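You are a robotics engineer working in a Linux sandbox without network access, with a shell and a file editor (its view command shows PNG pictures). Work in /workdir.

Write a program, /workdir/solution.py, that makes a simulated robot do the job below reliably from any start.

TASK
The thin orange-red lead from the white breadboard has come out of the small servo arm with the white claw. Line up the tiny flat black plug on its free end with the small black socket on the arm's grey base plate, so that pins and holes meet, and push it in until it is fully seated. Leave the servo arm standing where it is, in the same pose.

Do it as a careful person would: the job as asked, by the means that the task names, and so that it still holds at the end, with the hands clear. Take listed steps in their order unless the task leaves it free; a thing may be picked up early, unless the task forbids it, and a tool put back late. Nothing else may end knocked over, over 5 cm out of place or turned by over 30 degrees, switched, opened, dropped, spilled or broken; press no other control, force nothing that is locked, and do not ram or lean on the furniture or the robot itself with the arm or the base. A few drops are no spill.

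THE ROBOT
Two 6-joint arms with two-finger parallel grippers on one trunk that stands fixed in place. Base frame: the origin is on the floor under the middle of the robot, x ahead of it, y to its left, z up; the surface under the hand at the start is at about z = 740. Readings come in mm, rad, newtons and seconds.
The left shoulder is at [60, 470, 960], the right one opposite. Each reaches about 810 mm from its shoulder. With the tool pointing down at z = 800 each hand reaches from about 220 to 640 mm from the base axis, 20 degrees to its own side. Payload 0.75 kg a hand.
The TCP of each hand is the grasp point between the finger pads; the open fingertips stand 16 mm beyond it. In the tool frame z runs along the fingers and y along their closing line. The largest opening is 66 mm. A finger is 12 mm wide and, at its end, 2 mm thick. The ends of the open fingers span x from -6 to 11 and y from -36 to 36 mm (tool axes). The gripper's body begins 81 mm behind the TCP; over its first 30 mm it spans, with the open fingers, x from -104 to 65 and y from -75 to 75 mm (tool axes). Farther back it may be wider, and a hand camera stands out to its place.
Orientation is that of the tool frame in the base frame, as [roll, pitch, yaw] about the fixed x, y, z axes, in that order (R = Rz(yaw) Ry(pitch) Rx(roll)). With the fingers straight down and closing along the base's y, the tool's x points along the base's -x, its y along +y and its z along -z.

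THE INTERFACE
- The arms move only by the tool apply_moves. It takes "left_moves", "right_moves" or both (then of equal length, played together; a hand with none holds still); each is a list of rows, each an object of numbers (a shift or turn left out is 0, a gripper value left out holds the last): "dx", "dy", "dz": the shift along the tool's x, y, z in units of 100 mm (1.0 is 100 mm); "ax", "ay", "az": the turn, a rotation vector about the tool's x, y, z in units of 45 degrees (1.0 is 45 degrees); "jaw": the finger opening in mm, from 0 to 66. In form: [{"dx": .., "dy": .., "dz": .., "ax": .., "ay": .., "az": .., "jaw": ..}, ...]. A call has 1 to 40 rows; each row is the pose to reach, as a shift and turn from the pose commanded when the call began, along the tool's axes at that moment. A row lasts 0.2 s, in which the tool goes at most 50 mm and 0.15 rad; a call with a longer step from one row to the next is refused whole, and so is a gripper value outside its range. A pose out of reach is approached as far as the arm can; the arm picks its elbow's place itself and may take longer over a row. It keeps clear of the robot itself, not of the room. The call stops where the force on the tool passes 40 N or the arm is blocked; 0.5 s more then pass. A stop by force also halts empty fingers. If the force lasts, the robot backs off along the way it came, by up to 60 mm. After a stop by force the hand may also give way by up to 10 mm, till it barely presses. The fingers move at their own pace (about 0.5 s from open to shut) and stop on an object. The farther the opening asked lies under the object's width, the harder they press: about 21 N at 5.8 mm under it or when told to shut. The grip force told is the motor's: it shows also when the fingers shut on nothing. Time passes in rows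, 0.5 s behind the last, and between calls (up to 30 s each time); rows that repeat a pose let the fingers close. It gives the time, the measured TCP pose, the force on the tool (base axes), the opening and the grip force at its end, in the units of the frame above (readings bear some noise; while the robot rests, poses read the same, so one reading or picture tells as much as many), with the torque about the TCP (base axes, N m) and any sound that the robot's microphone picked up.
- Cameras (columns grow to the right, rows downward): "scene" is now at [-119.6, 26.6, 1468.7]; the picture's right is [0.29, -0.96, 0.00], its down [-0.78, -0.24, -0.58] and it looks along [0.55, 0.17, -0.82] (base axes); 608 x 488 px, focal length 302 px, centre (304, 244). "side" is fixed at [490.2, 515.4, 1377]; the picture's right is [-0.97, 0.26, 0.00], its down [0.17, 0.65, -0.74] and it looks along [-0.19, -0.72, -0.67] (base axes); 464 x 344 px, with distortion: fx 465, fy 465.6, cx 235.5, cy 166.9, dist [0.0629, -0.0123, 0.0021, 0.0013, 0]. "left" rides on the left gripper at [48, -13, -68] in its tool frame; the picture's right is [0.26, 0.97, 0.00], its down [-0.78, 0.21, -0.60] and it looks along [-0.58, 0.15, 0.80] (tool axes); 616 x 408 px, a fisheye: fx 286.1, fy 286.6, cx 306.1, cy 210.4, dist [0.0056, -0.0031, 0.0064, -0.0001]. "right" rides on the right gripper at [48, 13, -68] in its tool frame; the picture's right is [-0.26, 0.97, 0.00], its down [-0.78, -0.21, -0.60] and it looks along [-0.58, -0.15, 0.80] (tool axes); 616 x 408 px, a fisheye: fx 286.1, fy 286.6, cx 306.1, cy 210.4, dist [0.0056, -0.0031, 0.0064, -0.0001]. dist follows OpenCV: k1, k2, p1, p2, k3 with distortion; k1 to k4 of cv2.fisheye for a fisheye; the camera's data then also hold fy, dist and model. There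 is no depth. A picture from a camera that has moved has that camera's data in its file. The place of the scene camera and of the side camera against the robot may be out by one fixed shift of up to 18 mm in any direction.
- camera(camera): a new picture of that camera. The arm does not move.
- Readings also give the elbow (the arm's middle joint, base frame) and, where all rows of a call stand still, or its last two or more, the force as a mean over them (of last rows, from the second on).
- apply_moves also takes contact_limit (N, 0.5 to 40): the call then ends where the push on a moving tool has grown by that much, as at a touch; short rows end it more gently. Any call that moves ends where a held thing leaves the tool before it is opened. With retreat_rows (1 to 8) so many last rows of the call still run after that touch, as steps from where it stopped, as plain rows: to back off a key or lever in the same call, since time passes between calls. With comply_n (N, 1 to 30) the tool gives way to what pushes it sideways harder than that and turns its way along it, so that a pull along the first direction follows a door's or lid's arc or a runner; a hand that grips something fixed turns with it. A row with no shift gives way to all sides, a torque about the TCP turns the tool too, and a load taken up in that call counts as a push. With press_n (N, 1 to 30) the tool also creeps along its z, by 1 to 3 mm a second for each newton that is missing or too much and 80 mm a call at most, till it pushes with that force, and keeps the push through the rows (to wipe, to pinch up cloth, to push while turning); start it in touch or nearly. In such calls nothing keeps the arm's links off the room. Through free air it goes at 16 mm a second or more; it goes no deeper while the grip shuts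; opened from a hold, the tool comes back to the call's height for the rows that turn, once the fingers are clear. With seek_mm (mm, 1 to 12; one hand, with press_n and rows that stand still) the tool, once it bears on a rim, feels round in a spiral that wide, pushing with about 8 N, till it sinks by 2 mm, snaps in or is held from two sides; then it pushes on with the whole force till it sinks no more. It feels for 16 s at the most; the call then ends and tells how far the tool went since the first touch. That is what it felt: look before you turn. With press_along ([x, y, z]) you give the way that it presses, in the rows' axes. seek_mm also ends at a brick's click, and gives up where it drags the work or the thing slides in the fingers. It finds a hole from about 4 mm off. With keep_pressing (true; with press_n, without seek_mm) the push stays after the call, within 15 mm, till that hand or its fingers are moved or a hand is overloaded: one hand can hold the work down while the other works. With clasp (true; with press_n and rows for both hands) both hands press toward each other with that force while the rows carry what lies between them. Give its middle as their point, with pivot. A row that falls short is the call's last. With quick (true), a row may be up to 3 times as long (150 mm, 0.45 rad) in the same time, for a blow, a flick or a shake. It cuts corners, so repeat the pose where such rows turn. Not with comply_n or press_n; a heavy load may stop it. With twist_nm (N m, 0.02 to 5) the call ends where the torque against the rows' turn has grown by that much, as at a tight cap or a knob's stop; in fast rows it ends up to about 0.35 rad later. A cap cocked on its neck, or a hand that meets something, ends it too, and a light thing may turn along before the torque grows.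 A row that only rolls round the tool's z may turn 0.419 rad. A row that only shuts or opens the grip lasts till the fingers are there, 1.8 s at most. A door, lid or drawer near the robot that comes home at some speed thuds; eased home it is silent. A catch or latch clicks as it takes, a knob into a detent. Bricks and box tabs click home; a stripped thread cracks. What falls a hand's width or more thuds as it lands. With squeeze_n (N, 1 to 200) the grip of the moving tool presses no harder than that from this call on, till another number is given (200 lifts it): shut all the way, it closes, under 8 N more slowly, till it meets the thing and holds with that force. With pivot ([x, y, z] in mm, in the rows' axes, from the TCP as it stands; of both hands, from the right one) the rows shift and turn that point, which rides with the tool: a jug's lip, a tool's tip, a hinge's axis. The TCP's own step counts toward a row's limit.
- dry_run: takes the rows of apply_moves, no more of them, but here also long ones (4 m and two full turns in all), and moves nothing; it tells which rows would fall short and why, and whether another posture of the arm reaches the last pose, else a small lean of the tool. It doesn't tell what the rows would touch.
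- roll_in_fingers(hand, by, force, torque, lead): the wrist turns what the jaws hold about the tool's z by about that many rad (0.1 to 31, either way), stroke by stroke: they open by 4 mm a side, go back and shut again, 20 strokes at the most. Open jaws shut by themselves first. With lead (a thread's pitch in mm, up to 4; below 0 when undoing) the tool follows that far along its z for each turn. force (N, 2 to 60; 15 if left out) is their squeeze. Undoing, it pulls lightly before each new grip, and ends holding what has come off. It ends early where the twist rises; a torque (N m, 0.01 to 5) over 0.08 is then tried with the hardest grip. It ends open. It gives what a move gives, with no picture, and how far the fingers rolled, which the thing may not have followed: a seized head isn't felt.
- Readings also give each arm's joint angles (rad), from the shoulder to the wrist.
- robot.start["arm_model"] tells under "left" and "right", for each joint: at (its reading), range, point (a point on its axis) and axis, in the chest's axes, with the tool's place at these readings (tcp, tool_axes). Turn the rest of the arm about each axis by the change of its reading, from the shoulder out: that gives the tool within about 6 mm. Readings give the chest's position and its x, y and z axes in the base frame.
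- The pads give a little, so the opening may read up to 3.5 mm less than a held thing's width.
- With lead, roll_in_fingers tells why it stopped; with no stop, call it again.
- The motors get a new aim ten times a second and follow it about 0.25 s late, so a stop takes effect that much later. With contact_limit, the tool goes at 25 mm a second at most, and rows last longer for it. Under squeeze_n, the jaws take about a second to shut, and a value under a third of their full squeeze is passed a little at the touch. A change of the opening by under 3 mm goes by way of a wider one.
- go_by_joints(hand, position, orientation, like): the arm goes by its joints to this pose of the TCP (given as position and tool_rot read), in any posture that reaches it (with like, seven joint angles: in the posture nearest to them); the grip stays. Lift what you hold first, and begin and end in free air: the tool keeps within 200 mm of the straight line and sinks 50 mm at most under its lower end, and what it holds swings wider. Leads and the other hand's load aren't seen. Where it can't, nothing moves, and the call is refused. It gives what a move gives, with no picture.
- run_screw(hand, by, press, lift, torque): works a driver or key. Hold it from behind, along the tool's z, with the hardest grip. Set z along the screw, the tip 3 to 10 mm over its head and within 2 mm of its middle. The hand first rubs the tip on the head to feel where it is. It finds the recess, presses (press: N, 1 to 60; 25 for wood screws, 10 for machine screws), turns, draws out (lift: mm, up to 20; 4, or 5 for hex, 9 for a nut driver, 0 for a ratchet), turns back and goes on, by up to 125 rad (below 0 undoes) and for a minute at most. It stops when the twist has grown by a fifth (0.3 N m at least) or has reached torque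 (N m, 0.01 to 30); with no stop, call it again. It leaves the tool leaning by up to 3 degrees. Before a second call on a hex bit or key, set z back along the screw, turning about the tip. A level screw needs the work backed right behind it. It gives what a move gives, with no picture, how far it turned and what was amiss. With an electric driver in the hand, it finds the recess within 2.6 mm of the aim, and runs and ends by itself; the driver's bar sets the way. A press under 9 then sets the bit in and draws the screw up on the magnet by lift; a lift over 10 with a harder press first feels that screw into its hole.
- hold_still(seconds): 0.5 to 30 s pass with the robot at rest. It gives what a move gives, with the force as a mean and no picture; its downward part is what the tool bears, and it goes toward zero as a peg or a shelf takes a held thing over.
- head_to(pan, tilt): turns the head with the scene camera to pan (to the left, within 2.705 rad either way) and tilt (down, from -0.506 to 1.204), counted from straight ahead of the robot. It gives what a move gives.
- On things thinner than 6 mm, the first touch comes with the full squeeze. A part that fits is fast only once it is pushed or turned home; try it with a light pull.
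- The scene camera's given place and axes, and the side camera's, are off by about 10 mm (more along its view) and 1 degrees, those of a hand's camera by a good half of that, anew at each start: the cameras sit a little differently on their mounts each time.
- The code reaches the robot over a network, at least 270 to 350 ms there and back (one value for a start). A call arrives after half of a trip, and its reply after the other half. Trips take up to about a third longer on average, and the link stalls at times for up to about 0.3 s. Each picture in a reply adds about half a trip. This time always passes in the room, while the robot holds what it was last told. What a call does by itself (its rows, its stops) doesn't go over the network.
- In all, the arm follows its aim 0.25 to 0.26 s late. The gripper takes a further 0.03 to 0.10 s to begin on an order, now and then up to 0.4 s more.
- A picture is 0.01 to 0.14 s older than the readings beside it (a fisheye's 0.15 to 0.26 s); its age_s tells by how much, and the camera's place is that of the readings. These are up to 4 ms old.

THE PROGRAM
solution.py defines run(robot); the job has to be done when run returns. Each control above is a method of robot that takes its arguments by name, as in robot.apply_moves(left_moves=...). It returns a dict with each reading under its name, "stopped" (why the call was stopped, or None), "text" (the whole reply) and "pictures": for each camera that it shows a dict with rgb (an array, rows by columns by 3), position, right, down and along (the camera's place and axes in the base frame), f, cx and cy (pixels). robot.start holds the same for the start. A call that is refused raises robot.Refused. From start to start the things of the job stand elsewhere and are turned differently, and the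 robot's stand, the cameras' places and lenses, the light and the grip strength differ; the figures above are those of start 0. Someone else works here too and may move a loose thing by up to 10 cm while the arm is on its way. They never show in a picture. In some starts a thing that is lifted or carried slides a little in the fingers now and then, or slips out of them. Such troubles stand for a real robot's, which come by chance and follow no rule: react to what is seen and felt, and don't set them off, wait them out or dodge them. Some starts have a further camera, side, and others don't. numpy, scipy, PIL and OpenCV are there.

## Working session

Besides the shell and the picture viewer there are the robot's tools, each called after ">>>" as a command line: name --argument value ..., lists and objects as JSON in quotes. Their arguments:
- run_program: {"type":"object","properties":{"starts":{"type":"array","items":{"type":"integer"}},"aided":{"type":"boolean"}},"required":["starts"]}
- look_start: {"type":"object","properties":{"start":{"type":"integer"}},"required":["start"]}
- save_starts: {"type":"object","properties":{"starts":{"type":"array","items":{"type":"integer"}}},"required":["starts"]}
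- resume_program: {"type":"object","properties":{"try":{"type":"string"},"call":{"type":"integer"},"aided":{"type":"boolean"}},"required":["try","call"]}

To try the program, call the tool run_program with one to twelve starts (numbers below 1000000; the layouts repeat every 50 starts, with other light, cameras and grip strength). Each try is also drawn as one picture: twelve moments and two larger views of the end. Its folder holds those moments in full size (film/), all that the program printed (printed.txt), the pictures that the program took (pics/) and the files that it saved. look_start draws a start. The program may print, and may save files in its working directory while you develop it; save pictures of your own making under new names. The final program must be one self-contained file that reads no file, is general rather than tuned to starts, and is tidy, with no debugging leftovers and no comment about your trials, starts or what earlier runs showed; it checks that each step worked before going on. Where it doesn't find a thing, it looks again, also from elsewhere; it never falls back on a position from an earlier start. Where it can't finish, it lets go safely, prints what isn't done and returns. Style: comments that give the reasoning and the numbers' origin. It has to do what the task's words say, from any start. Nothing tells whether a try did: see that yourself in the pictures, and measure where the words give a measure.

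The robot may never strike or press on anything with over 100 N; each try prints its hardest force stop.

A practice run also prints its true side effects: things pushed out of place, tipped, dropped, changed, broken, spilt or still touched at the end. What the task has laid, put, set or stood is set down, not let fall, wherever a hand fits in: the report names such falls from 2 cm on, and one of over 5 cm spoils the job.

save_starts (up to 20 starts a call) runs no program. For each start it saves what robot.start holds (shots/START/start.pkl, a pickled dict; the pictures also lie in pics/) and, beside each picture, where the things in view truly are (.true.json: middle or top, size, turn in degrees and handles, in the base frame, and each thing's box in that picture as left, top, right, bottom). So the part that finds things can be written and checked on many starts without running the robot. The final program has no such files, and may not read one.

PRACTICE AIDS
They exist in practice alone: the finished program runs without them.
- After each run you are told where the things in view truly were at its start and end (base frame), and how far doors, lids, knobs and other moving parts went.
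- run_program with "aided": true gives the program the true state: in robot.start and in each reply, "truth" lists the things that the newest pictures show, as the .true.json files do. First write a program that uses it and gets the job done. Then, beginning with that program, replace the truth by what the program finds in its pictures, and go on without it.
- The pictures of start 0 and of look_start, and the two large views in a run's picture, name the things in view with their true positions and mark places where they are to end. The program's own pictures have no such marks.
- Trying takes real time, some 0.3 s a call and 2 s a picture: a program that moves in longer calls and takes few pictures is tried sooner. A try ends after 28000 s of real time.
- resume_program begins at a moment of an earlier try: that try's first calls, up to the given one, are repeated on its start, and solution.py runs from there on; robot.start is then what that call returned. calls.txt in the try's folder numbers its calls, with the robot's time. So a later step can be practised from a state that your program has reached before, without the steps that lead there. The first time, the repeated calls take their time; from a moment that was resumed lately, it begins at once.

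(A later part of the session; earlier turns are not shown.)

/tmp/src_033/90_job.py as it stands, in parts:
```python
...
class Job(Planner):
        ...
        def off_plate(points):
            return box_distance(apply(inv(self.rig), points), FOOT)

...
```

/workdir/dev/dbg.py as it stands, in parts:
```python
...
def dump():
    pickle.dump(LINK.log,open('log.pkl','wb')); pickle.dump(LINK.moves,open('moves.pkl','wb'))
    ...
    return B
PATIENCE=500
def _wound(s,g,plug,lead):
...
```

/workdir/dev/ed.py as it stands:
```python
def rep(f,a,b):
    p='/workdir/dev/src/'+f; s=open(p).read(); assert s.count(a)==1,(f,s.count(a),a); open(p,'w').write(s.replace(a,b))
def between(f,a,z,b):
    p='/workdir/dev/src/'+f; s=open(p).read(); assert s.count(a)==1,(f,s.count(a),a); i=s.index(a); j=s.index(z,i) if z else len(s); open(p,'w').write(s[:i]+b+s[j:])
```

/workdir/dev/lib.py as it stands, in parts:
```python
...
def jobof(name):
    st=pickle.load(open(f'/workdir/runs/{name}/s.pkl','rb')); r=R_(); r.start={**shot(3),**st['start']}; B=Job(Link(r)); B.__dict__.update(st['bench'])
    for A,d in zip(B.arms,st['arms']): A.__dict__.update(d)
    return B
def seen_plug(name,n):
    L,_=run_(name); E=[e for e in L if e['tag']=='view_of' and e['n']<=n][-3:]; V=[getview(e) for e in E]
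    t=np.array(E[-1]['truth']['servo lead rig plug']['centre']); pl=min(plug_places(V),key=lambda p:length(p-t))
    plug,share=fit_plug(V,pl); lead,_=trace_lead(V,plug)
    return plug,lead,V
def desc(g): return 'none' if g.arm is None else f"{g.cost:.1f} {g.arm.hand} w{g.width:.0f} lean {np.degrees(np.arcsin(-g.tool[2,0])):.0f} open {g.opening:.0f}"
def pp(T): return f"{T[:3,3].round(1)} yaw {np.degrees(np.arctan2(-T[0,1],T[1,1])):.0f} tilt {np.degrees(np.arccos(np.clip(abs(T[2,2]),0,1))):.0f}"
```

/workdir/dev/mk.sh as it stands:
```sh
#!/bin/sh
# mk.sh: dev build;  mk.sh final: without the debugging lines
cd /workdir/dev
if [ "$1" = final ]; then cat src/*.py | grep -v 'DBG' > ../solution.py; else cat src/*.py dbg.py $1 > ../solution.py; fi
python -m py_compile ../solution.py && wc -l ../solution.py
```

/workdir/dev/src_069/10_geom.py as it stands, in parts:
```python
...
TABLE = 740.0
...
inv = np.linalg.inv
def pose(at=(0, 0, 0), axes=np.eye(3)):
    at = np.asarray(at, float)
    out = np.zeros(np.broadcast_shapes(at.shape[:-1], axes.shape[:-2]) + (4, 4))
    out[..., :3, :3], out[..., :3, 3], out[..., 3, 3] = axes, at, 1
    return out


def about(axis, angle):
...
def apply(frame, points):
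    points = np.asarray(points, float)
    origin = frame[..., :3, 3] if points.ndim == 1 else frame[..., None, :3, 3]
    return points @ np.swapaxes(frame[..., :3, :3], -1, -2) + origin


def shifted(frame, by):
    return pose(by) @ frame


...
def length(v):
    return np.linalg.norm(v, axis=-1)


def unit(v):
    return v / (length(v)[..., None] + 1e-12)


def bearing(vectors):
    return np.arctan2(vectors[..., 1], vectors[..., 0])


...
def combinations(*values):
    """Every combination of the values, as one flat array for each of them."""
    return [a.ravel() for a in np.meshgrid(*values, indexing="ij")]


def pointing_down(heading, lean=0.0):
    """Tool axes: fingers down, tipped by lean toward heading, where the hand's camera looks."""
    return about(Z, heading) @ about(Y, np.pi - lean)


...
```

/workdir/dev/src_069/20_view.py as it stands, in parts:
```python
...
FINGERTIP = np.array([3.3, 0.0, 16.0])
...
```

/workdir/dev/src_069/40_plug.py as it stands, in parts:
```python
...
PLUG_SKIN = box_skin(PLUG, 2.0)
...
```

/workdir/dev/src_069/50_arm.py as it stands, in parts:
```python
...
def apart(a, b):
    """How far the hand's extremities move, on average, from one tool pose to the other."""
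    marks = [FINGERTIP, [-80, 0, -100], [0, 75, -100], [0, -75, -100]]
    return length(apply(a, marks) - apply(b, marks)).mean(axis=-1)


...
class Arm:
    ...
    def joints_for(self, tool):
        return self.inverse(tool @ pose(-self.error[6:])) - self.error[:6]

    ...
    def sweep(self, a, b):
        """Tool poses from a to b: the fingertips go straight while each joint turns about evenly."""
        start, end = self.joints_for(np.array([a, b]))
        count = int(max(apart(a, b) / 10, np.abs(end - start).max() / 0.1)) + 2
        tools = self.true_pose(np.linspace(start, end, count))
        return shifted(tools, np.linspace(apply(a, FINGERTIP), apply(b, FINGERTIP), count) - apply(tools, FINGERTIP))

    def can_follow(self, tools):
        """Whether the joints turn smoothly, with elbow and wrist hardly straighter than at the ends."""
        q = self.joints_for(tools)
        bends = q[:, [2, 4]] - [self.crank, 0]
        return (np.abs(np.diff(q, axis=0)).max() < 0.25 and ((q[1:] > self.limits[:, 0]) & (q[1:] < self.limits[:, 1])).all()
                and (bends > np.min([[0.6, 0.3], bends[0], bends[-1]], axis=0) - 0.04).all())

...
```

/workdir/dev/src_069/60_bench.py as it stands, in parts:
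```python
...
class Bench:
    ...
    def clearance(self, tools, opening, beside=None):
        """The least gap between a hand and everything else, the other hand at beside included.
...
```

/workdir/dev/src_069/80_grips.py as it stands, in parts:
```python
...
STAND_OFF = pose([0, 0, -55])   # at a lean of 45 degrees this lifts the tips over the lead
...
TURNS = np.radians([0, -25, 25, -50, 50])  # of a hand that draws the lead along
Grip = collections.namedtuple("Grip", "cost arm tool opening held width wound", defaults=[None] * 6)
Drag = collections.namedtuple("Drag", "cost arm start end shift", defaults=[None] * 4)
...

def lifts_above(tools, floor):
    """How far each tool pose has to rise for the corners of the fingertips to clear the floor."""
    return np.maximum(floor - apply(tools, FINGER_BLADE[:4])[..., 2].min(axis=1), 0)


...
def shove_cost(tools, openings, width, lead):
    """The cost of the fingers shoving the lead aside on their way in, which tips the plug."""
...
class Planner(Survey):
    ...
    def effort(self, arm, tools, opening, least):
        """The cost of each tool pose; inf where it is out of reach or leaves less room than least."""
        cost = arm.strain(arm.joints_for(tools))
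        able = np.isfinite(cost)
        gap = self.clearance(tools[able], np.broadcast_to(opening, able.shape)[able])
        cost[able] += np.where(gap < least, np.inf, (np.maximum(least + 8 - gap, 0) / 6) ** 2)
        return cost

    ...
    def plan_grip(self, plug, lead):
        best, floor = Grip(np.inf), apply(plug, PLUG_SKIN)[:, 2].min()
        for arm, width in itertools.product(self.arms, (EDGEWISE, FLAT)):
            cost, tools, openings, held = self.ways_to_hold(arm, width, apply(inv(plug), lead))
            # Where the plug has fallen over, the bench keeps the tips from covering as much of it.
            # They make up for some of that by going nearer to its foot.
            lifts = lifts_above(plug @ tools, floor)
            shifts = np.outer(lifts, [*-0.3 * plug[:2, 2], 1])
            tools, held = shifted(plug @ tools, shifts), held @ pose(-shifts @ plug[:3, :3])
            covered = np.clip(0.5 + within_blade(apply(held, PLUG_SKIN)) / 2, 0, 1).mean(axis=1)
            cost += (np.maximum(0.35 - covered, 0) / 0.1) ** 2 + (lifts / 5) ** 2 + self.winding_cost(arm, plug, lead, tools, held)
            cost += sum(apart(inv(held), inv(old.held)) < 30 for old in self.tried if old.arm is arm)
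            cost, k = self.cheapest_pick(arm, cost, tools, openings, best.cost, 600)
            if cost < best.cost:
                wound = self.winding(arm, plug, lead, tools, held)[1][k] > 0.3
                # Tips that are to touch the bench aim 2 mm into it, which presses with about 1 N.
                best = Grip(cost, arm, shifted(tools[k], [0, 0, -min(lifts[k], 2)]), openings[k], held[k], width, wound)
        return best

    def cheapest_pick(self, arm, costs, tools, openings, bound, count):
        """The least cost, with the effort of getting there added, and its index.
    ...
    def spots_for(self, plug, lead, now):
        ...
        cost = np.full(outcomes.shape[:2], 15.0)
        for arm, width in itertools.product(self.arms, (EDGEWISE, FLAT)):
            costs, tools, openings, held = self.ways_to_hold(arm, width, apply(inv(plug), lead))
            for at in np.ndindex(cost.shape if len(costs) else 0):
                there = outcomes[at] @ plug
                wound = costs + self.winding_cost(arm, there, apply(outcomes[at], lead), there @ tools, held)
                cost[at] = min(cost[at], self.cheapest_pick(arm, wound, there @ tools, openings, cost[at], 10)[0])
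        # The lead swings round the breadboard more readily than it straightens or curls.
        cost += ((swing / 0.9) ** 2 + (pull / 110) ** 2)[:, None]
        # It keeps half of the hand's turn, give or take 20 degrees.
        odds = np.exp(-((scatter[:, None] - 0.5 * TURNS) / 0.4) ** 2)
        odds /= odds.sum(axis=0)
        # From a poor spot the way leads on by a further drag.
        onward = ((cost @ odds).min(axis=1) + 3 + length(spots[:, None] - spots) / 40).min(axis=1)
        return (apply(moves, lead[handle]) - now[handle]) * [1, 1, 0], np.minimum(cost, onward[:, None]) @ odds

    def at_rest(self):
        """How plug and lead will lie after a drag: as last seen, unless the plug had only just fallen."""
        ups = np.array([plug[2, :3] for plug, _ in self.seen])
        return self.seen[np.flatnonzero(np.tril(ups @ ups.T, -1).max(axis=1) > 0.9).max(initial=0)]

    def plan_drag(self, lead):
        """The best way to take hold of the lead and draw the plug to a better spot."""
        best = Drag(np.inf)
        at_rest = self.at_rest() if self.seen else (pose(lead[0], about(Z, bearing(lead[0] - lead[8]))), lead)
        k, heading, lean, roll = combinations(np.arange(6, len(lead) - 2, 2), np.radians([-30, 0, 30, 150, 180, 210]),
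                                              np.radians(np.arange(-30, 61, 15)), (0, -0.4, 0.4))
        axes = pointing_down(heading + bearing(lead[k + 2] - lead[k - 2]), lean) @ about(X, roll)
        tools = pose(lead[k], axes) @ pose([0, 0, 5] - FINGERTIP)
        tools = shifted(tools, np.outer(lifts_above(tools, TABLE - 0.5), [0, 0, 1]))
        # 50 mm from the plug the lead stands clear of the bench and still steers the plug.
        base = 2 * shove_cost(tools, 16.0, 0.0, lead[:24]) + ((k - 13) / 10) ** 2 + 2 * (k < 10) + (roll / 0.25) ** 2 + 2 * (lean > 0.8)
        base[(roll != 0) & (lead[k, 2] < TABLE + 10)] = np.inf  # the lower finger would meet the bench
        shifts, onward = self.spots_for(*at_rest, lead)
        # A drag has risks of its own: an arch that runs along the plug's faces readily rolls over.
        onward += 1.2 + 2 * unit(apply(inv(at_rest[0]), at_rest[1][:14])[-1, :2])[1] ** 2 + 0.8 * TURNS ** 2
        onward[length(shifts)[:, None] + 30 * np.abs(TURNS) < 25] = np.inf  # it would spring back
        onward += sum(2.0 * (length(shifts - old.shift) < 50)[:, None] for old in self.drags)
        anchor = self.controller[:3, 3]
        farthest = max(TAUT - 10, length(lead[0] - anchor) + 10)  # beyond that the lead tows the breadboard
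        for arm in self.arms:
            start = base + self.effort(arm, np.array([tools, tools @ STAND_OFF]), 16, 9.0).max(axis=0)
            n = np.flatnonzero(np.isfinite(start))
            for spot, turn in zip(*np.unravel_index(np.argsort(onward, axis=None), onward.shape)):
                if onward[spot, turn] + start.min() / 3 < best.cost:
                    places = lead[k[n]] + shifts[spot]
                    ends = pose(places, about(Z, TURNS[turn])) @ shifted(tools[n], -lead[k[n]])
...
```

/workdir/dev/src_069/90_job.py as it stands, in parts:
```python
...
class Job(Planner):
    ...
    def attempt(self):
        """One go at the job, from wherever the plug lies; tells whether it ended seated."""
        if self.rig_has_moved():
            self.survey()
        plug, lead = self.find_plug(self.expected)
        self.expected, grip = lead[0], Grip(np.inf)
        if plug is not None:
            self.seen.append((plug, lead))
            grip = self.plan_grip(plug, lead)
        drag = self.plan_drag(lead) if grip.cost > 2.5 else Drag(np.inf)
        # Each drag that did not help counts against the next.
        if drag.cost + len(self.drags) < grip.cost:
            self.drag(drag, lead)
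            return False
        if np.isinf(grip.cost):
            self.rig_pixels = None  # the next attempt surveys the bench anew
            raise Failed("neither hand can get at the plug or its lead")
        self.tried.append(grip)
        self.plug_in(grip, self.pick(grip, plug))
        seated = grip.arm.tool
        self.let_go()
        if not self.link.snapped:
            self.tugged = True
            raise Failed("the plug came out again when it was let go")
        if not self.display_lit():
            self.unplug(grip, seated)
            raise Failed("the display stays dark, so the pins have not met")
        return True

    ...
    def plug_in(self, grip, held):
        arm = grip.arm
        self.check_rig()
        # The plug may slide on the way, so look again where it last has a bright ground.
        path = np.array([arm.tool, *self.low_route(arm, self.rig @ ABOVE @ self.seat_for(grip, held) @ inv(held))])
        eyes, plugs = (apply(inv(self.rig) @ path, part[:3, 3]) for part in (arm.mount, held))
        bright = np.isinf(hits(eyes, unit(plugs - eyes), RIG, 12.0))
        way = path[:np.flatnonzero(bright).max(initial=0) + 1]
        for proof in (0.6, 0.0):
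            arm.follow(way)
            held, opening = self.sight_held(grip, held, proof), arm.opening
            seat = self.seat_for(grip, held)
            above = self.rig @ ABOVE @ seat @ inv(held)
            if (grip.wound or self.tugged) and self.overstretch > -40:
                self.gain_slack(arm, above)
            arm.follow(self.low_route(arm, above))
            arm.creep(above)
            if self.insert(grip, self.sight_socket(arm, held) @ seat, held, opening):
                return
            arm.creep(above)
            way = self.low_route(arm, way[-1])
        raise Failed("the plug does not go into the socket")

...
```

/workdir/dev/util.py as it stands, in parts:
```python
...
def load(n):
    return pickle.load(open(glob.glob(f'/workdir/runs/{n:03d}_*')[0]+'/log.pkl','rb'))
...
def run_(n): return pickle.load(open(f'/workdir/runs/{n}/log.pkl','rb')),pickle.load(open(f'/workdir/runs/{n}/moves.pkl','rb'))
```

```bash
cd /workdir/dev; cat > t_nw.py <<'EOF'
from lib import *
import time
name='075_start521183'
B=jobof(name)
L,M=run_(name)
for n in (41,87,129):
    plug,lead,V=seen_plug(name,n); B.seen.append((plug,lead)); print(n,pp(plug),len(lead))
pickle.dump(B.seen,open('/tmp/seen75.pkl','wb'))
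t=time.time(); d=B.plan_drag(lead); print(time.time()-t)
print(d.cost,d.arm.hand,d.shift,apply(d.start,FINGERTIP),apply(d.end,FINGERTIP))
a=d.arm
print(a.joints_for(d.start),a.joints_for(d.end))
print(B.rig[:3,3],B.controller[:3,3],np.degrees(bearing(B.rig[:3,0])))
S=a.sweep(shifted(d.start,[0,0,5]),shifted(d.end,[0,0,5]))
print(a.can_follow(S),B.clearance(S,0.).round(0))
print(apply(inv(B.rig)@S,FINGERTIP).round(0)[::3])
EOF
python t_nw.py
```

```text
41 [281.9  90.  741.9] yaw -100 tilt 89 30
87 [277.9  92.9 741.7] yaw -103 tilt 90 29
129 [268.5  87.7 743.4] yaw -102 tilt 88 37
17.9416286945343
11.017969827871843 right [ 270.01 -188.66    0.  ] [289.29  87.89 755.44] [ 559.31 -100.78  755.44]
[ 1.21  0.95  1.05 -0.11  0.86  0.22] [ 0.62  1.04  0.86  0.08  0.98 -0.46]
[392.34 -60.64 740.  ] [579.35 279.41 740.  ] 17.323141323575932
True [ 15.  23.  31.  39.  35.  27.  20.  11.   3.  -0.  -0.  -0.  -0.  -5. -10. -12. -14. -14. -14. -14. -14. -14. -14. -13. -12. -12. -11.  -3.  -1.  -1.   2.   5.  11.  16.]
[[-54. 172.  20.]
 [-36. 149.  20.]
 [-17. 125.  20.]
 [  1. 101.  20.]
 [ 19.  78.  20.]
 [ 37.  54.  20.]
 [ 56.  30.  20.]
 [ 74.   7.  20.]
 [ 92. -17.  20.]
 [111. -41.  20.]
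 [129. -64.  20.]
 [147. -88.  20.]]
```

```bash
cd /workdir/runs; python - <<'EOF'
import glob,re
for d in sorted(glob.glob('0[5-7]*_start*')):
    try: s=open(d+'/printed.txt').read()
    except: continue
    m=re.findall(r'\[(\d+)\] \[[^\]]*\] yaw (-?\d+) tilt (\d+) \d+ grip (\S+)',s)
    if any(int(x[2])>28 for x in m):
        print(d,' '.join(f"{x[0]}:t{x[2]}:{x[3]}" for x in m),'FAIL' if 'Not done' in s else 'ok', 'first' if int(m[0][2])>28 else '')
EOF
ls -d 0[5-6]*_start* | wc -l
```

```text
050_start24 43:t1:none 87:t19:none 127:t69:7.3 164:t67:4.9 211:t57:5.5 235:t57:6.3 259:t59:7.6 295:t70:8.9 FAIL 
061_start442 39:t4:none 77:t8:6.8 117:t5:13.8 156:t48:none 193:t64:none 231:t81:none 316:t88:none 353:t87:25.0 389:t89:none 425:t86:9.3 462:t84:12.2 484:t84:12.3 525:t71:2.9 FAIL 
064_start542 70:t5:none 109:t48:none 146:t55:7.4 ok 
068_start615 40:t34:4.7 81:t35:5.3 ok first
075_start521183 41:t89:6.1 87:t90:8.3 129:t88:none 167:t89:none 205:t88:none FAIL first
110
```

```bash
cd /workdir/dev; cat src/40_plug.py; cat > t_fall.py <<'EOF'
from lib import *
out={}
for name,ns in (('050_start24',(43,127,164,211,295)),('061_start442',(39,156,193,231,316,425,525)),('064_start542',(70,109,146)),('068_start615',(40,)),('075_start521183',(41,87,129))):
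    for n in ns:
        try: plug,lead,V=seen_plug(name,n)
        except Exception as e: print(name,n,'ERR',e); continue
        out[name,n]=(plug,lead)
        print(name,n,pp(plug),'up in plug',plug[2,:3].round(2)); print(apply(inv(plug),lead[::3]).T.round())
pickle.dump(out,open('fallen.pkl','wb'))
EOF
python t_fall.py
```

```text
# ---------------------------------------------------------------- the plug and its lead
# A block of 3 x 12 x 12 mm. Its axes: z toward the lead, x out of the flat face that
# bears a band of gold contacts near the foot.

PLUG = np.array([[-1.5, -6.0, -6.0], [1.5, 6.0, 6.0]])
PLUG_SKIN = box_skin(PLUG, 2.0)
LEAD_HEIGHT = 45.0  # the lead arches about 30 mm high from a standing plug
LEAD_STEP = 4.0


def sphere(count):
    """Evenly spread unit vectors."""
    z, round_ = np.linspace(-1, 1, count), 2.39996 * np.arange(count)
    return np.c_[np.sqrt(1 - z * z) * np.cos(round_), np.sqrt(1 - z * z) * np.sin(round_), z]


def plug_outline(view):
    covered = grown(view.orange > 0.5, 2)

    def outline(in_camera):
        points, tangents = box_outline(PLUG, inv(in_camera)[:3, 3], 0.8)
        pixels, normals = outline_pixels(view, in_camera, points, tangents)
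        keep = view.sees(pixels) & view.sees(pixels + 2.5 * normals) & ~sample(covered, pixels, order=0)
        return points[keep], tangents[keep]
    return outline


def plug_spots(view):
    """Middles of lone black spots of the plug's size, and how surely a lead runs up to each."""
    black = (view.black > 0.5).astype(np.uint8)
    joined = cv2.morphologyEx(black, cv2.MORPH_OPEN, np.ones((2, 2)))
    joined = cv2.morphologyEx(joined, cv2.MORPH_CLOSE, np.ones((7, 7)))  # the lead may cross it
    _, labels, stats, middles = cv2.connectedComponentsWithStats(joined * view.free)
    scale = length(view.on_level(middles, TABLE) - view.frame[:3, 3]) / view.focal[0]
    area, span = stats[:, 4] * scale ** 2, stats[:, 2:4].max(axis=1) * scale
    spots = np.flatnonzero((area > 20) & (area < 500) & (span > 7) & (span < 36) & (scale < 4))
    wire, weights = view.orange * ~grown(black, 1), []
    for k in spots:
        (x, y), r = middles[k].astype(int), int(25 / scale[k])
        patch = np.s_[max(y - r, 0):y + r + 1, max(x - r, 0):x + r + 1]
        lead = wire[patch].sum() * scale[k] ** 2
        clutter = black[patch][~grown(labels[patch] == k, 2)].sum() * scale[k] ** 2
        weights.append((0.3 + 0.7 * min(lead / 20, 1)) / (1 + clutter / 100))
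    return middles[spots], np.array(weights)


def plug_places(views):
    """Points that look like the plug in two views or more, the likeliest first."""
    spots = [(k, view.frame[:3, 3], view.frame[:3, :3] @ ray)
             for k, view in enumerate(views) for ray in view.rays(plug_spots(view)[0])]
    found = []
    for (i, a, u), (j, b, v) in itertools.combinations(spots, 2):
        if i == j or u @ v > 0.985:
            continue
        s, t = np.linalg.lstsq(np.c_[u, -v], b - a, rcond=None)[0]
        point = (a + s * u + b + t * v) / 2
        if min(s, t) > 60 and length(a + s * u - point) < 3 and point[2] > TABLE - 8:
            votes = np.zeros(len(views))
            for k, eye, ray in spots:
                votes[k] = max(votes[k], 1 - length(np.cross(point - eye, ray)) / 10)
            found.append((votes.sum(), point))
    places = []
    for _, point in sorted(found, key=lambda entry: -entry[0]):
        if all(length(point - place) > 15 for place in places):
            places.append(point)
    return places


def fit_plug(views, near):
    """The plug's pose from close views, and the share of its outline that fits.

    The last view counts as exact; the others' frames are shifted to agree with it.
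    """
    ups = sphere(300)
    ups = pointing_down(np.arctan2(ups[:, 1], ups[:, 0]), np.arccos(-ups[:, 2]))
    guesses = pose(near, (ups[:, None] @ about(Z, np.radians(np.arange(0, 180, 12)))).reshape(-1, 3, 3))
    body = apply(guesses, np.stack(combinations([0], [-5.3, 0, 5.3], [-5.3, 0, 5.3]), axis=1))
    stub = apply(guesses, [[0, 0, 8], [0, 0, 10], [0, 0, 12]])
    score = 0
    for view in views:
        # A hard shadow passes for black too, but the plug is darker still.
        solid = np.maximum(view.black, 0.6 * view.orange) * np.clip(1.3 - 1.5 * view.grey / view.bench.mean(), 0.5, 1.1)
        solid, wire = (cv2.GaussianBlur(part, (0, 0), 1.5) for part in (solid, view.orange))
        on_body, on_stub = view.project(body), view.project(stub)
        score = score + np.max([sample(solid, on_body + slide).mean(axis=1) + 0.3 * sample(wire, on_stub + slide).mean(axis=1)
                                for slide in itertools.product(range(-8, 9, 2), repeat=2)], axis=0)
    outlines = [plug_outline(view) for view in views]
    spread = [3, 3, 3, 0.3, 0.3, 0.3] + [0.8] * 3 * (len(views) - 1) + [0.05] * 3

    def placed(guess, k):
        return lambda x: inv(shifted(views[k].frame, x[6 + 3 * k:9 + 3 * k])) @ guess @ from_twist(x)

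    fits = []
    for _ in range(8):
        guess = guesses[np.argmax(score)]
        sights = [(view, placed(guess, k), outlines[k]) for k, view in enumerate(views)]
        x = np.zeros(len(spread))
        for reaches in ((5, 4, 3, 2), (3, 2, 2)):
            x[6:] -= np.concatenate([view.frame[:3, :3] @ best_slide(view, place(x), outline) for view, place, outline in sights])
            x, _, share = fit_outlines(sights, spread, reaches, x)
        fits.append((share + score.max() / len(views), share, guess @ from_twist(x), x[6:].reshape(-1, 3)))
        score[(guesses[:, :3, 2] @ guess[:3, 2] > 0.93) & (np.abs(guesses[:, :3, 0] @ guess[:3, 0]) > 0.93)] = 0
    _, share, plug, shifts = max(fits, key=lambda fit: fit[0])
    rise = [0, 0, max(TABLE - 1 - apply(plug, PLUG_SKIN)[:, 2].min(), 0)]  # it cannot be sunk in the bench
    plug = shifted(plug, rise)
    for view, shift in zip(views, shifts + rise):
        view.frame = shifted(view.frame, shift)
    # The outline is the same in eight ways; the gold and the lead tell them apart.
    sides = plug @ pose(axes=about(Z, np.arange(8) // 4 * np.pi) @ about(X, np.arange(8) * np.pi / 2))
    return max(sides, key=lambda side: sum(gold_shown(view, side) for view in views) + trace_lead(views, side, 6)[1] / 4), share


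def facing(view, plug):
    """The cosine of the angle at which the view meets the plug's gold side."""
    return unit(apply(inv(plug), view.frame[:3, 3]))[0]


def gold_shown(view, plug):
    """About 1 where the view shows the contacts in their place, below 0 where it should and does not."""
    pixels = view.project(apply(plug, np.stack(combinations([1.5], np.arange(-4, 5), [-3, -2, -1, 2, 3, 4]), axis=1)))
    red, green, blue = (sample(view.rgb[..., k], pixels) / view.bench[k] for k in range(3))
    # This is about 0.1 for the contacts, and nothing for the orange lead that may cross them.
    band, rest = np.clip((2 * green - red - blue) / (green + 0.1), 0, 0.2).reshape(-1, 2, 3).mean(axis=(0, 2))
    return np.clip(4 * facing(view, plug) - 1, 0, 1) * (band - rest - 0.025) / 0.07


def trace_lead(views, plug, steps=45):
    """Points along the lead from the plug on, as far as all views agree on it, and their score."""
    wires = [np.minimum(1.3 * cv2.GaussianBlur(np.minimum(2 * view.orange, 1), (0, 0), 1.5), 1) for view in views]
    fan = sphere(600)
    paths, scores = apply(plug, [[[0, 0, 6 - LEAD_STEP], [0, 0, 6]]]), np.zeros(1)
    for _ in range(steps):
        straight = unit(paths[:, -1] - paths[:, -2]) @ fan.T
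        old, way = np.nonzero(straight > 0.75)
        points = paths[old, -1] + LEAD_STEP * fan[way]
        pixels = [view.project(points) for view in views]
        seen = np.sum([view.sees(at) for view, at in zip(views, pixels)], axis=0)
        support = np.sum([sample(wire, at, mode="constant") for wire, at in zip(wires, pixels)], axis=0) / np.maximum(seen, 2)
        total = scores[old] + support - 2 * (1 - straight[old, way])
        best = np.argsort(-total)
        best = best[(support[best] > 0.73) & (points[best, 2] > TABLE - 3) & (points[best, 2] < TABLE + LEAD_HEIGHT + 10)]
        # The best path into each cubic millimetre goes on, unless it has doubled back on itself.
        best = best[np.sort(np.unique(np.round(points[best]), axis=0, return_index=True)[1])[:80]]
        best = best[length(paths[old[best], :-1] - points[best, None]).min(axis=1) > 6]
        if not len(best):
            break
        paths, scores = np.concatenate([paths[old[best]], points[best, None]], axis=1), total[best]
    return paths[0, 1:], scores[0]


def lead_through(views, point, reach=45):
    """The lead that passes through a point, from one end of what the views show to the other."""
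    def onward(start, way, steps):
        axes = pointing_down(bearing(way), np.arccos(-unit(way)[2]))
        return trace_lead(views, pose(start, axes) @ pose([0, 0, -6]), steps)

    half, _ = max((onward(point, way, 6) for way in sphere(14)), key=lambda trace: trace[1])
    if len(half) < 3:
        return half
    return np.vstack([onward(point, point - half[2], reach)[0][:0:-1], onward(point, half[2] - point, reach)[0]])


def is_lead_end(views, plug, lead):
    """Whether the lead ends at this plug; a dark wire that crosses under it looks like one seen edge on."""
    if len(lead) < 9 or max(abs(facing(view, plug)) for view in views) < 0.38:
        return False
    return length(lead_through(views, lead[5], 15)[:, None] - lead).min(axis=1).max() < 32
050_start24 43 [459.4 172.4 746.6] yaw 36 tilt 1 up in plug [0.   0.01 1.  ]
[[ -0.  -4. -14. -23. -26. -28. -27. -26. -23. -16.  -8.   2.  13.  25.  37.  49.]
 [ -0.   0.  -1.  -8. -17. -27. -38. -49. -60. -70. -79. -85. -90. -90. -89. -88.]
 [  6.  17.  22.  21.  15.   8.   3.  -1.  -4.  -3.  -3.  -2.  -2.  -2.  -2.  -4.]]
050_start24 127 [423.7  47.7 746.8] yaw 91 tilt 69 up in plug [ 0.72 -0.6   0.36]
[[  0.  -5. -15. -24. -29. -33. -38. -44. -49. -52. -53. -53. -52. -51. -49. -47.]
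 [  0.   0.  -2.  -9. -19. -30. -39. -47. -55. -63. -71. -78. -83. -87. -91. -94.]
 [  6.  17.  22.  19.  14.  11.   6.  -1.  -9. -17. -26. -35. -46. -57. -69. -80.]]
050_start24 164 [495.8  54.9 747.8] yaw 62 tilt 67 up in plug [ 0.73 -0.55  0.39]
[[  0.  -5. -16. -23. -27. -29. -30. -31. -33. -34. -32. -28. -21. -13.  -5.   3.]
 [  0.   0.  -3. -11. -22. -32. -42. -47. -53. -58. -62. -63. -61. -56. -51. -46.]
 [  6.  16.  20.  17.  12.   7.  -0. -11. -21. -32. -43. -54. -64. -72. -79. -86.]]
050_start24 211 [500.3  59.8 747.1] yaw 51 tilt 57 up in plug [ 0.59 -0.6   0.54]
[[  0.  -8. -19. -26. -28. -31. -31. -32. -31. -28. -23. -17.  -9.  -0.   8.  18.]
 [  0.   0.  -1.  -9. -19. -29. -39. -45. -50. -55. -59. -62. -61. -59. -56. -51.]
 [  6.  15.  17.  12.   5.  -1.  -8. -19. -29. -39. -50. -60. -68. -76. -84. -90.]]
050_start24 295 [433.4  39.7 746.4] yaw 83 tilt 70 up in plug [ 0.73 -0.6   0.34]
[[  0.  -3. -13. -23. -27. -31. -34. -39. -43. -47. -49. -51. -52. -50. -45. -40.]
 [  0.   0.  -2.  -9. -18. -29. -39. -47. -54. -61. -68. -74. -79. -82. -84. -85.]
 [  6.  17.  22.  19.  14.  10.   5.  -3. -12. -21. -31. -41. -51. -63. -73. -84.]]
061_start442 39 [506.4 114.9 745.1] yaw 17 tilt 4 up in plug [0.06 0.01 1.  ]
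[[  0.  -4. -14. -21. -21. -17. -10.  -2.   8.  19.  31.  42.  54.  64.  74.  83.]
 [  0.  -1.  -3. -12. -22. -32. -40. -48. -54. -58. -60. -58. -54. -49. -43. -35.]
 [  6.  17.  23.  19.  13.   8.   2.  -2.  -5.  -6.  -5.  -5.  -6.  -9. -11. -12.]]
061_start442 156 [361.7  73.7 745.8] yaw -1 tilt 48 up in plug [-0.73  0.13  0.67]
[[ -0.  -3. -14. -20. -22. -18.  -8.   3.  13.  22.  31.  37.  44.  50.  53.]
 [  0.  -0.  -3. -12. -22. -31. -37. -39. -38. -36. -32. -24. -16.  -7.   4.]
 [  6.  17.  22.  19.  13.   7.   7.  12.  17.  25.  32.  40.  45.  49.  53.]]
061_start442 193 [364.8  56.3 743.7] yaw -0 tilt 64 up in plug [-0.9  -0.01  0.44]
[[  0.  -4. -14. -20. -21. -14.  -3.   6.  14.  21.  28.  33.  37.  41.]
 [ -0.   0.  -4. -13. -22. -31. -35. -34. -31. -28. -24. -17.  -9.   1.]
 [  6.  17.  22.  19.  11.   8.  11.  19.  27.  36.  45.  54.  61.  68.]]
061_start442 231 [265.8  99.6 741.6] yaw -60 tilt 81 up in plug [-0.99 -0.03  0.16]
[[  0.  -4. -14. -21. -23. -16.  -7.  -0.   4.   6.   8.   7.   7.   7.   9.  10.]
 [  0.   0.  -3. -12. -21. -29. -26. -21. -13.  -5.   5.  16.  28.  40.  52.  64.]
 [  6.  17.  21.  18.  12.   8.  15.  23.  31.  39.  46.  50.  52.  54.  54.  54.]]
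061_start442 316 [240.9 141.6 746.7] yaw -52 tilt 88 up in plug [-1.   -0.05  0.04]
[[  0.  -6. -16. -22. -17.  -8.  -3.   1.   3.   3.   1.   2.   1.  -0.  -0.  -1.]
 [  0.  -2.  -7. -16. -25. -22. -15.  -8.   0.  10.  20.  31.  43.  55.  66.  78.]
 [  6.  16.  18.  14.   9.  15.  24.  32.  40.  48.  54.  58.  60.  63.  64.  66.]]
061_start442 425 [275.5 147.5 741.9] yaw -103 tilt 86 up in plug [-1.   -0.02  0.06]
[[  0.  -5. -14. -22. -22. -14.  -7.  -2.   1.   4.   4.   2.   2.   2.   1.   2.]
 [ -0.   1.  -3. -11. -22. -28. -22. -14.  -4.   7.  18.  30.  42.  53.  64.  74.]
 [  6.  17.  22.  18.  13.  12.  19.  26.  31.  37.  40.  40.  37.  32.  27.  22.]]
061_start442 525 [264.9 151.7 742.6] yaw -100 tilt 71 up in plug [-0.95 -0.03  0.32]
[[  0.  -2.  -9. -17. -19. -13.  -2.   3.   5.   9.  14.  14.  14.  12.  10.   8.]
 [  0.   0.  -1. -10. -22. -32. -33. -23. -11.  -0.  10.  22.  34.  45.  56.  66.]
 [  6.  18.  27.  30.  29.  29.  29.  28.  28.  30.  34.  35.  35.  32.  28.  22.]]
064_start542 70 [506.4 113.8 745.2] yaw 17 tilt 5 up in plug [0.08 0.01 1.  ]
[[  0.  -4. -14. -21. -20. -15.  -8.   0.  11.  22.  34.  46.  57.  68.  77.  84.]
 [  0.  -1.  -6. -15. -25. -34. -43. -50. -56. -59. -60. -59. -55. -50. -42. -33.]
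 [  6.  17.  21.  18.  12.   7.   2.  -2.  -5.  -5.  -6.  -8. -10. -12. -14. -13.]]
064_start542 109 [368.8  79.6 744.6] yaw 28 tilt 48 up in plug [-0.75 -0.    0.66]
[[  0.  -4. -14. -23. -20. -11.  -1.  10.  20.  29.  39.  47.  54.  61.  69.]
 [ -0.  -0.  -3. -10. -19. -27. -32. -37. -41. -44. -44. -43. -39. -34. -30.]
 [  6.  16.  22.  19.  13.  13.  14.  16.  21.  28.  36.  45.  54.  61.  69.]]
064_start542 146 [373.1 116.  746. ] yaw 50 tilt 55 up in plug [ 0.75 -0.31  0.58]
[[ -0.  -5. -15. -22. -24. -22. -20. -18. -18. -14. -10.  -5.  -1.   3.   8.  17.]
 [  0.   0.  -3. -12. -23. -35. -46. -56. -65. -73. -79. -83. -86. -89. -88. -85.]
 [  6.  17.  21.  18.  16.  14.  10.   4.  -4. -12. -22. -32. -43. -54. -65. -71.]]
068_start615 40 [319.1  95.3 745.7] yaw -54 tilt 34 up in plug [ 0.56 -0.    0.83]
[[  0.  -4. -12. -18. -17. -16. -13.  -8.  -5.]
 [  0.   1.   8.  17.  28.  39.  49.  59.  70.]
 [  6.  17.  22.  19.  14.   9.   4.   0.  -2.]]
075_start521183 41 [281.9  90.  741.9] yaw -100 tilt 89 up in plug [-0.99 -0.11 -0.02]
[[ -0.  -1. -11. -21. -21. -19. -16. -11.  -7.  -7.]
 [  0.  -0.  -1.   4.  13.  22.  31.  42.  53.  65.]
 [  6.  18.  22.  18.   9.   1.  -5.  -8. -10. -13.]]
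075_start521183 87 [277.9  92.9 741.7] yaw -103 tilt 90 up in plug [-1.    0.01  0.01]
[[  0.  -3. -13. -21. -21. -18. -13.  -6.  -2.  -2.]
 [  0.  -0.  -1.   5.  13.  21.  31.  41.  52.  63.]
 [  6.  18.  22.  18.   9.   1.  -3.  -6.  -7. -10.]]
075_start521183 129 [268.5  87.7 743.4] yaw -102 tilt 88 up in plug [-0.98 -0.19 -0.03]
[[ -0.  -0. -10. -20. -23. -21. -17. -14. -11.  -9. -10. -12. -18.]
 [ -0.   0.  -0.   3.   8.  13.  23.  33.  44.  55.  67.  77.  81.]
 [  6.  18.  24.  19.   9.  -1.  -8. -13. -17. -20. -24. -28. -37.]]
```

```bash
cd /workdir/dev; cat t_miss.py; python t_miss.py 06 2>&1 | tail -40
```

```text
from lib import *; import glob as _g
import os,re
np.set_printoptions(precision=1,suppress=True,linewidth=200)
tot=0
for d in sorted(_g.glob('/workdir/runs/0[5-9]*/moves.pkl')) if len(sys.argv)<2 else sorted(_g.glob(f'/workdir/runs/{sys.argv[1]}*/moves.pkl')):
    name=d.split('/')[3]
    if not os.path.exists(f'/workdir/runs/{name}/s.pkl'): continue
    L,M=run_(name); B=jobof(name); txt=open(f'/workdir/runs/{name}/printed.txt').read()
    snaps=[(int(a),b) for a,b in re.findall(r"\[(\d+)\] \['heard: snap'\]\n(?:ins ([^\[]*))?",txt)]
    for e in L:
        if e['tag']!='sight_socket': continue
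        tot+=1; n=e['n']; s=[x for x in snaps if x[0]>n][:1]
        if s and s[0][0]<=n+10: continue
        def st(m):
            p=m['truth']['servo lead rig plug']; return f"{apply(inv(rigof(m['truth'])),p['centre'])-[-52,21,22]} y{(p['yaw']-m['truth']['servo claw rig']['yaw']+180)%360-180:.0f} t{p['tilt']}"
        m=[m for m in M if n<m['n']<=n+10]
        if not m: continue
        v=getview(e); sight=unit(apply(inv(B.rig@SEAT),v.frame[:3,3]))
        print(name,n,f"w{m[0]['w']:.0f} cam",sight,'hover',st(e),'| down',st(m[-1]),'| snap',[(a-n,b) for a,b in s])
print(tot)
065_start535 100 w11 cam [-0.9 -0.1  0.5] hover [-8.8  0.2  8. ] y0 t2 | down [-2.5 -0.7  1. ] y0 t2 | snap [(19, '2.5 -1 0 ')]
067_start610 63 w11 cam [-0.8 -0.2  0.5] hover [-7.2  1.7  8. ] y2 t7 | down [-2.5 -0.  -1. ] y2 t8 | snap [(56, '2.5 -1 -5 ')]
068_start615 104 w2 cam [-0.3 -0.1  1. ] hover [-7.4  3.5  8. ] y-5 t6 | down [ 0.2  2.4 -1. ] y-5 t6 | snap [(38, '-5 6 0 ')]
068_start618 62 w11 cam [-0.8 -0.1  0.6] hover [-5.6  1.2  6. ] y2 t9 | down [ 1.6  0.3 -1. ] y3 t8 | snap [(39, '0 -1 5 ')]
068_start621 64 w2 cam [-0.  -1.   0.2] hover [-7.8 -3.4 11. ] y-5 t3 | down [-1.  -3.5  0. ] y-5 t3 | snap [(17, '2.5 -0.7 0 ')]
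068_start623 65 w2 cam [ 0.1 -0.3  1. ] hover [-6.8  0.2  8. ] y-6 t0 | down [ 0.6 -2.5  1. ] y-6 t0 | snap [(47, '0 -1 5 ')]
40
```

```bash
cd /workdir/dev; cat > e_a.py <<'EOF'
from ed import *
rep('80_grips.py','''def lifts_above(tools, floor):''','''def tilt_cost(plugs):
    """A plug that leans by 30 degrees rolls away from the fingers as often as not."""
    return (np.arccos(np.clip(plugs[..., 2, 2], -1, 1)) / 0.5) ** 2


def lifts_above(tools, floor):''')
rep('80_grips.py','''            cost += sum(apart(inv(held), inv(old.held)) < 30 for old in self.tried if old.arm is arm)
''','''            cost += tilt_cost(plug) + sum(apart(inv(held), inv(old.held)) < 30 for old in self.tried if old.arm is arm)
''')
rep('80_grips.py','''        cost += ((swing / 0.9) ** 2 + (pull / 110) ** 2)[:, None]
''','''        cost += ((swing / 0.9) ** 2 + (pull / 110) ** 2)[:, None]
''')
rep('80_grips.py','''        return (apply(moves, lead[handle]) - now[handle]) * [1, 1, 0], np.minimum(cost, onward[:, None]) @ odds
''','''        shifts = (apply(moves, lead[handle]) - now[handle]) * [1, 1, 0]
        # There is seldom a low way round the servo arm.
        barred = self.off_plate(np.linspace(0, shifts, 20) + [*now[handle, :2], TABLE + 2]).min(axis=0) < 0
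        return shifts, np.minimum(cost, onward[:, None]) @ odds + 5 * barred[:, None]
''')
between('80_grips.py','    def at_rest(self):','    def plan_drag','''    def at_rest(self):
        """How plug and lead will lie after a drag: as when the plug was last seen to stand."""
        return min(reversed(self.seen), key=lambda seen: max(tilt_cost(seen[0]), 1))

    def plan_righting(self, plug, lead):
        """The best way to take the lead just behind a fallen plug and roll it back onto its foot.

        The first 40 mm of the lead keep their arch, and roll with the plug about the part beyond.
        """
        k, heading, lean, roll = combinations(np.arange(4, min(10, len(lead) - 1)), np.radians(np.arange(0, 360, 15)),
                                              np.radians(np.arange(-60, 61, 15)), np.arange(-0.8, 0.9, 0.4))
        tools = pose(lead[k], pointing_down(heading, lean) @ about(X, roll)) @ pose([0, 0, 5] - FINGERTIP)
        course = np.einsum("nij,ni->nj", tools[:, :3, :3], unit(lead[k + 1] - lead[k - 1]))
        base = 2 * shove_cost(tools, 16.0, 0.0, lead[:24]) + length(course[:, 1:] / [0.3, 0.7]) ** 2
        good = (base < 6) & (lifts_above(tools, TABLE) == 0)
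        share, turn = combinations((1.0, 0.85, 0.7, 0.55, 0.4), TURNS[:3])
        pivot, fall = lead[:16][-1], np.arccos(plug[2, 2]) * unit(np.cross([0, 0, 1], plug[:3, 2]))
        moves = pose(pivot, about(Z, turn) @ Rotation.from_rotvec(np.outer(-share, fall)).as_matrix()) @ pose(-pivot)
        moves = shifted(moves, np.outer(TABLE + 1 - apply(moves @ plug, PLUG_SKIN)[..., 2].min(axis=1), [0, 0, 1]))
        onward = 2 + tilt_cost(moves @ plug) + (turn / 0.5) ** 2 + np.where(self.off_plate((moves @ plug)[:, :3, 3]) < 15, np.inf, 0)
        best, tools = Drag(np.inf), tools[good]
        for arm in self.arms:
            start = base[good] + self.effort(arm, np.array([tools, tools @ STAND_OFF]), 16, 9.0).max(axis=0)
            for move, after in zip(moves[np.isfinite(onward)], onward[np.isfinite(onward)]):
                cost, n = self.cheapest_pick(arm, start, move @ tools, np.full(len(tools), 16), 3 * (best.cost - after), 100)
                if after + cost / 3 < best.cost:
                    best = Drag(after + cost / 3, arm, tools[n], move @ tools[n], (apply(move, lead[0]) - lead[0]) * [1, 1, 0])
        return best

''')
rep('90_job.py','''        self.expected, grip = lead[0], Grip(np.inf)
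        if plug is not None:
            self.seen.append((plug, lead))
            grip = self.plan_grip(plug, lead)
        drag = self.plan_drag(lead) if grip.cost > 2.5 else Drag(np.inf)
        # Each drag that did not help counts against the next.
        if drag.cost + len(self.drags) < grip.cost:
''','''        self.expected, grip, drag = lead[0], Grip(np.inf), Drag(np.inf)
        if plug is not None:
            self.seen.append((plug, lead))
            grip = self.plan_grip(plug, lead)
            if tilt_cost(plug) > 1:
                drag = self.plan_righting(plug, lead)
        if grip.cost > 2.5 and drag.cost > 9:
            drag = self.plan_drag(lead)
        # Each drag or grip that did not help counts against the next of its kind.
        if drag.cost + len(self.drags) < grip.cost + len(self.tried):
''')
rep('90_job.py','''            if (grip.wound or self.tugged) and self.overstretch > -40:
''','''            if grip.wound or self.tugged:
''')
EOF
python e_a.py; cat > t_ri.py <<'EOF'
from lib import *
import time
F=pickle.load(open('fallen.pkl','rb'))
for (name,n),(plug,lead) in F.items():
    if tilt_cost(plug)<1: continue
    B=jobof(name)
    if B.front is None: B.front=230
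    t=time.time(); d=B.plan_righting(plug,lead); t=time.time()-t
    if d.arm is None: print(name,n,pp(plug),'none',round(t,1), B.off_plate(plug[:3,3])); continue
    mv=d.end@inv(d.start); k=np.argmin(length(lead-apply(d.start,FINGERTIP-[0,0,5])))
    print(name,n,pp(plug),f'cost {d.cost:.1f}',d.arm.hand,'k',k,'->',pp(mv@plug),'start z',d.start[2,:3].round(2),'end',d.end[2,:3].round(2),round(t,1),'grip',desc(B.plan_grip(plug,lead)))
EOF
python t_ri.py
```

```text
050_start24 127 [423.7  47.7 746.8] yaw 91 tilt 69 cost 2.9 left k 5 -> [422.5  43.7 747.8] yaw 113 tilt 10 start z [-0.   -0.39 -0.92] end [ 0.59  0.36 -0.72] 0.2 grip 12.8 right w3 lean 29 open 27
050_start24 164 [495.8  54.9 747.8] yaw 62 tilt 67 cost 2.6 left k 4 -> [494.   53.1 747.7] yaw 82 tilt 10 start z [-0.    0.39 -0.92] end [-0.73 -0.17 -0.67] 0.2 grip 10.2 right w3 lean 39 open 27
050_start24 211 [500.3  59.8 747.1] yaw 51 tilt 57 cost 3.1 left k 5 -> [501.3  60.3 747. ] yaw 68 tilt 0 start z [-0.    0.72 -0.7 ] end [-0.51 -0.08 -0.86] 0.2 grip 8.6 right w3 lean 43 open 17
050_start24 295 [433.4  39.7 746.4] yaw 83 tilt 70 cost 3.3 left k 4 -> [431.8  35.9 747.8] yaw 106 tilt 11 start z [-0.26 -0.38 -0.89] end [ 0.64  0.03 -0.77] 0.2 grip 11.9 right w3 lean 25 open 27
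061_start442 156 [361.7  73.7 745.8] yaw -1 tilt 48 cost 2.3 left k 6 -> [369.8  72.6 747.3] yaw 2 tilt 7 start z [ 0.71  0.   -0.71] end [ 0.25 -0.52 -0.81] 1.1 grip none
061_start442 193 [364.8  56.3 743.7] yaw -0 tilt 64 cost 2.5 left k 9 -> [376.6  56.3 747.2] yaw -1 tilt 19 start z [ 0.26  0.   -0.97] end [-0.3  -0.5  -0.82] 1.1 grip none
061_start442 231 [265.8  99.6 741.6] yaw -60 tilt 81 cost 2.4 left k 8 -> [276.   82.1 747.2] yaw -61 tilt 12 start z [ 0.71  0.   -0.71] end [-0.08 -0.81 -0.59] 1.3 grip none
061_start442 316 [240.9 141.6 746.7] yaw -52 tilt 88 cost 3.3 left k 6 -> [255.  116.  747.3] yaw -80 tilt 13 start z [-0.71 -0.28 -0.65] end [-0.1   0.77 -0.63] 1.7 grip none
061_start442 425 [275.5 147.5 741.9] yaw -103 tilt 86 cost 2.4 left k 9 -> [270.2 125.2 747.2] yaw -104 tilt 13 start z [-0.5  -0.34 -0.8 ] end [ 0.1   0.7  -0.71] 1.2 grip 18.2 right w12 lean -28 open 20
061_start442 525 [264.9 151.7 742.6] yaw -100 tilt 71 cost 2.1 left k 9 -> [259.2 115.2 747. ] yaw -101 tilt 0 start z [-0.5  -0.34 -0.8 ] end [-0.07  0.74 -0.67] 1.2 grip 9.1 right w3 lean 7 open 21
064_start542 109 [368.8  79.6 744.6] yaw 28 tilt 48 cost 2.1 left k 8 -> [380.7  86.  747. ] yaw 28 tilt 0 start z [ 0.5   0.34 -0.8 ] end [-0.11 -0.18 -0.98] 1.1 grip none
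064_start542 146 [373.1 116.  746. ] yaw 50 tilt 55 cost 2.3 left k 4 -> [366.7 111.3 747. ] yaw 58 tilt 0 start z [-0.26  0.   -0.97] end [ 0.57  0.33 -0.75] 0.5 grip 12.2 right w12 lean 44 open 20
068_start615 40 [319.1  95.3 745.7] yaw -54 tilt 34 cost 2.2 left k 8 -> [318.   96.9 747. ] yaw -54 tilt 0 start z [ 0.5  -0.34 -0.8 ] end [ 0.34  0.21 -0.92] 0.9 grip 6.1 left w3 lean -15 open 19
075_start521183 41 [281.9  90.  741.9] yaw -100 tilt 89 cost 2.6 left k 9 -> [278.9  73.  747.3] yaw -106 tilt 14 start z [-0.26  0.38 -0.89] end [ 0.55 -0.54 -0.63] 1.5 grip 16.2 right w12 lean -38 open 20
075_start521183 87 [277.9  92.9 741.7] yaw -103 tilt 90 cost 2.4 left k 9 -> [273.8  74.7 747.2] yaw -102 tilt 13 start z [-0.26  0.38 -0.89] end [ 0.58 -0.5  -0.65] 1.5 grip 17.1 right w12 lean -36 open 20
075_start521183 129 [268.5  87.7 743.4] yaw -102 tilt 88 cost 2.8 left k 9 -> [264.8  70.8 747.4] yaw -113 tilt 14 start z [ 0.26 -0.38 -0.89] end [-0.85  0.1  -0.52] 1.3 grip none
```

```bash
cd /workdir/dev; sed -i 's/^PATIENCE=500/PATIENCE=600/' dbg.py; ./mk.sh
```

```text
1915 ../solution.py
```

>>> resume_program --try "071_start521183" --call 138 --aided true

```text
start 521183: the program ran to its end; ended at 746 s after 244 calls; force stops 0; side effects: none; picture: runs/078_start521183/film.png
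truly, at the start (base frame, mm): servo lead rig plug middle [286.0, 57.0, 746.0], turned 165.0 degrees; servo claw rig middle [396.0, -62.0, 765.0], turned 18.0 degrees; claw turntable middle [397.0, -65.0, 815.0], turned to -0.0 degrees (shut -75.0, open 75.0); claw boom middle [443.0, -57.0, 826.0], turned to -0.0 degrees (shut -25.0, open 50.0); claw wrist middle [493.0, -37.0, 815.0], turned to 0.0 degrees (shut -75.0, open 75.0); claw finger middle [534.0, -39.0, 828.0], turned to 17.5 degrees (shut 0.0, open 35.0); pan knob middle [474.0, 219.0, 769.0], turned to 0.0 degrees (shut -150.0, open 150.0); claw thumb middle [522.0, -1.0, 828.0], turned to 17.5 degrees (shut 0.0, open 35.0); roll knob middle [494.0, 194.0, 769.0], turned to -0.0 degrees (shut -150.0, open 150.0); servo lead middle [510.0, 131.0, 764.0]; crocodile clip middle [550.0, 262.0, 800.0], turned -142.0 degrees; knob board middle [522.0, 187.0, 760.0], turned -52.0 degrees; claw wire middle [566.0, 244.0, 798.0]; roll wire middle [553.0, 266.0, 793.0]; pan wire middle [555.0, 265.0, 794.0]; tilt wire middle [599.0, 230.0, 801.0]
truly, at the end (base frame, mm): servo lead rig plug middle [339.0, -57.0, 762.0], turned 14.0 degrees; servo claw rig middle [395.0, -61.0, 765.0], turned 17.0 degrees; crocodile clip middle [548.0, 258.0, 800.0], turned -146.0 degrees; pan wire middle [553.0, 260.0, 794.0]; stripboard middle [475.0, -695.0, 748.0], turned -84.0 degrees; claw wire middle [564.0, 240.0, 798.0]; test cube middle [650.0, -435.0, 748.0], turned -78.0 degrees; weight disc middle [599.0, 263.0, 768.0], turned -102.0 degrees; fibreboard base plate middle [632.0, 350.0, 742.0], turned -113.0 degrees; pliers middle [557.0, -715.0, 748.0], turned -94.0 degrees; tilt wire middle [595.0, 223.0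, 802.0]; breadboard middle [633.0, 261.0, 806.0], turned -146.0 degrees; screw dish middle [680.0, -510.0, 753.0], turned -90.0 degrees; knob board middle [517.0, 184.0, 760.0], turned -54.0 degrees; crocodile clip middle [601.0, 180.0, 793.0], turned -146.0 degrees; claw turntable middle [396.0, -65.0, 815.0], turned to -0.0 degrees (shut -75.0, open 75.0)
truly, parts that move: claw turntable turns from -75 (shut) to 75 (open) degrees: -0 at the start, -0 to -0 on the way, -0 at the end; claw boom turns from -25 (shut) to 50 (open) degrees: -0 at the start, -0.7 to -0 on the way, -0.7 at the end; claw wrist turns from -75 (shut) to 75 (open) degrees: 0 at the start, 0 to 0.3 on the way, 0.3 at the end; claw finger turns from 0 (shut) to 35 (open) degrees: 17.5 at the start, 17.5 to 17.5 on the way, 17.5 at the end; pan knob turns from -150 (shut) to 150 (open) degrees: 0 at the start, 0 to 0 on the way, -0 at the end; claw thumb turns from 0 (shut) to 35 (open) degrees: 17.5 at the start, 17.5 to 17.5 on the way, 17.5 at the end; roll knob turns from -150 (shut) to 150 (open) degrees: -0 at the start, -0 to -0 on the way, -0 at the end; tilt knob turns from -150 (shut) to 150 (open) degrees: -50 at the start, -50 to -50 on the way, -50 at the end
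stored s.pkl 31
[41] [282.   90.3 742.1] yaw -100 tilt 89 32 grip 15.7 right w12 lean -38 open 20
   wound 0.00 est 415
aim [0. 0. 0.] 0.9
lead 0.0 1.0
dragged 2.67 left [1.6 9.6] 0.0
[78] [278.4  76.3 745.8] yaw -113 tilt 28 30 grip 2.1 left w12 lean 12 open 20
   wound 0.06 est 415
  [163] ['heard: snap']
ins 0 -1 10 [-1.5 -0.5 -0.4 -1.2 -9.6  0.5] 11.4
  [180] ['heard: pop']
[180] the plug came out again when it was let go @attempt<run<run<<module>
[189] [308.9 -40.3 747.9] yaw -63 tilt 14 24 grip 2.5 left w12 lean 21 open 20
   wound 0.97 est 415
slack 10.68
  [222] ['heard: snap']
ins 0 -0.7 0 [ 0.4  1.1 -1.9  0.2 -0.1  0. ] 11.2
END 244 745.7 TRUE [339.0, -57.0, 762.0] inrig [-52.4  20.2  22. ] yaw 14.0 tilt 0
```

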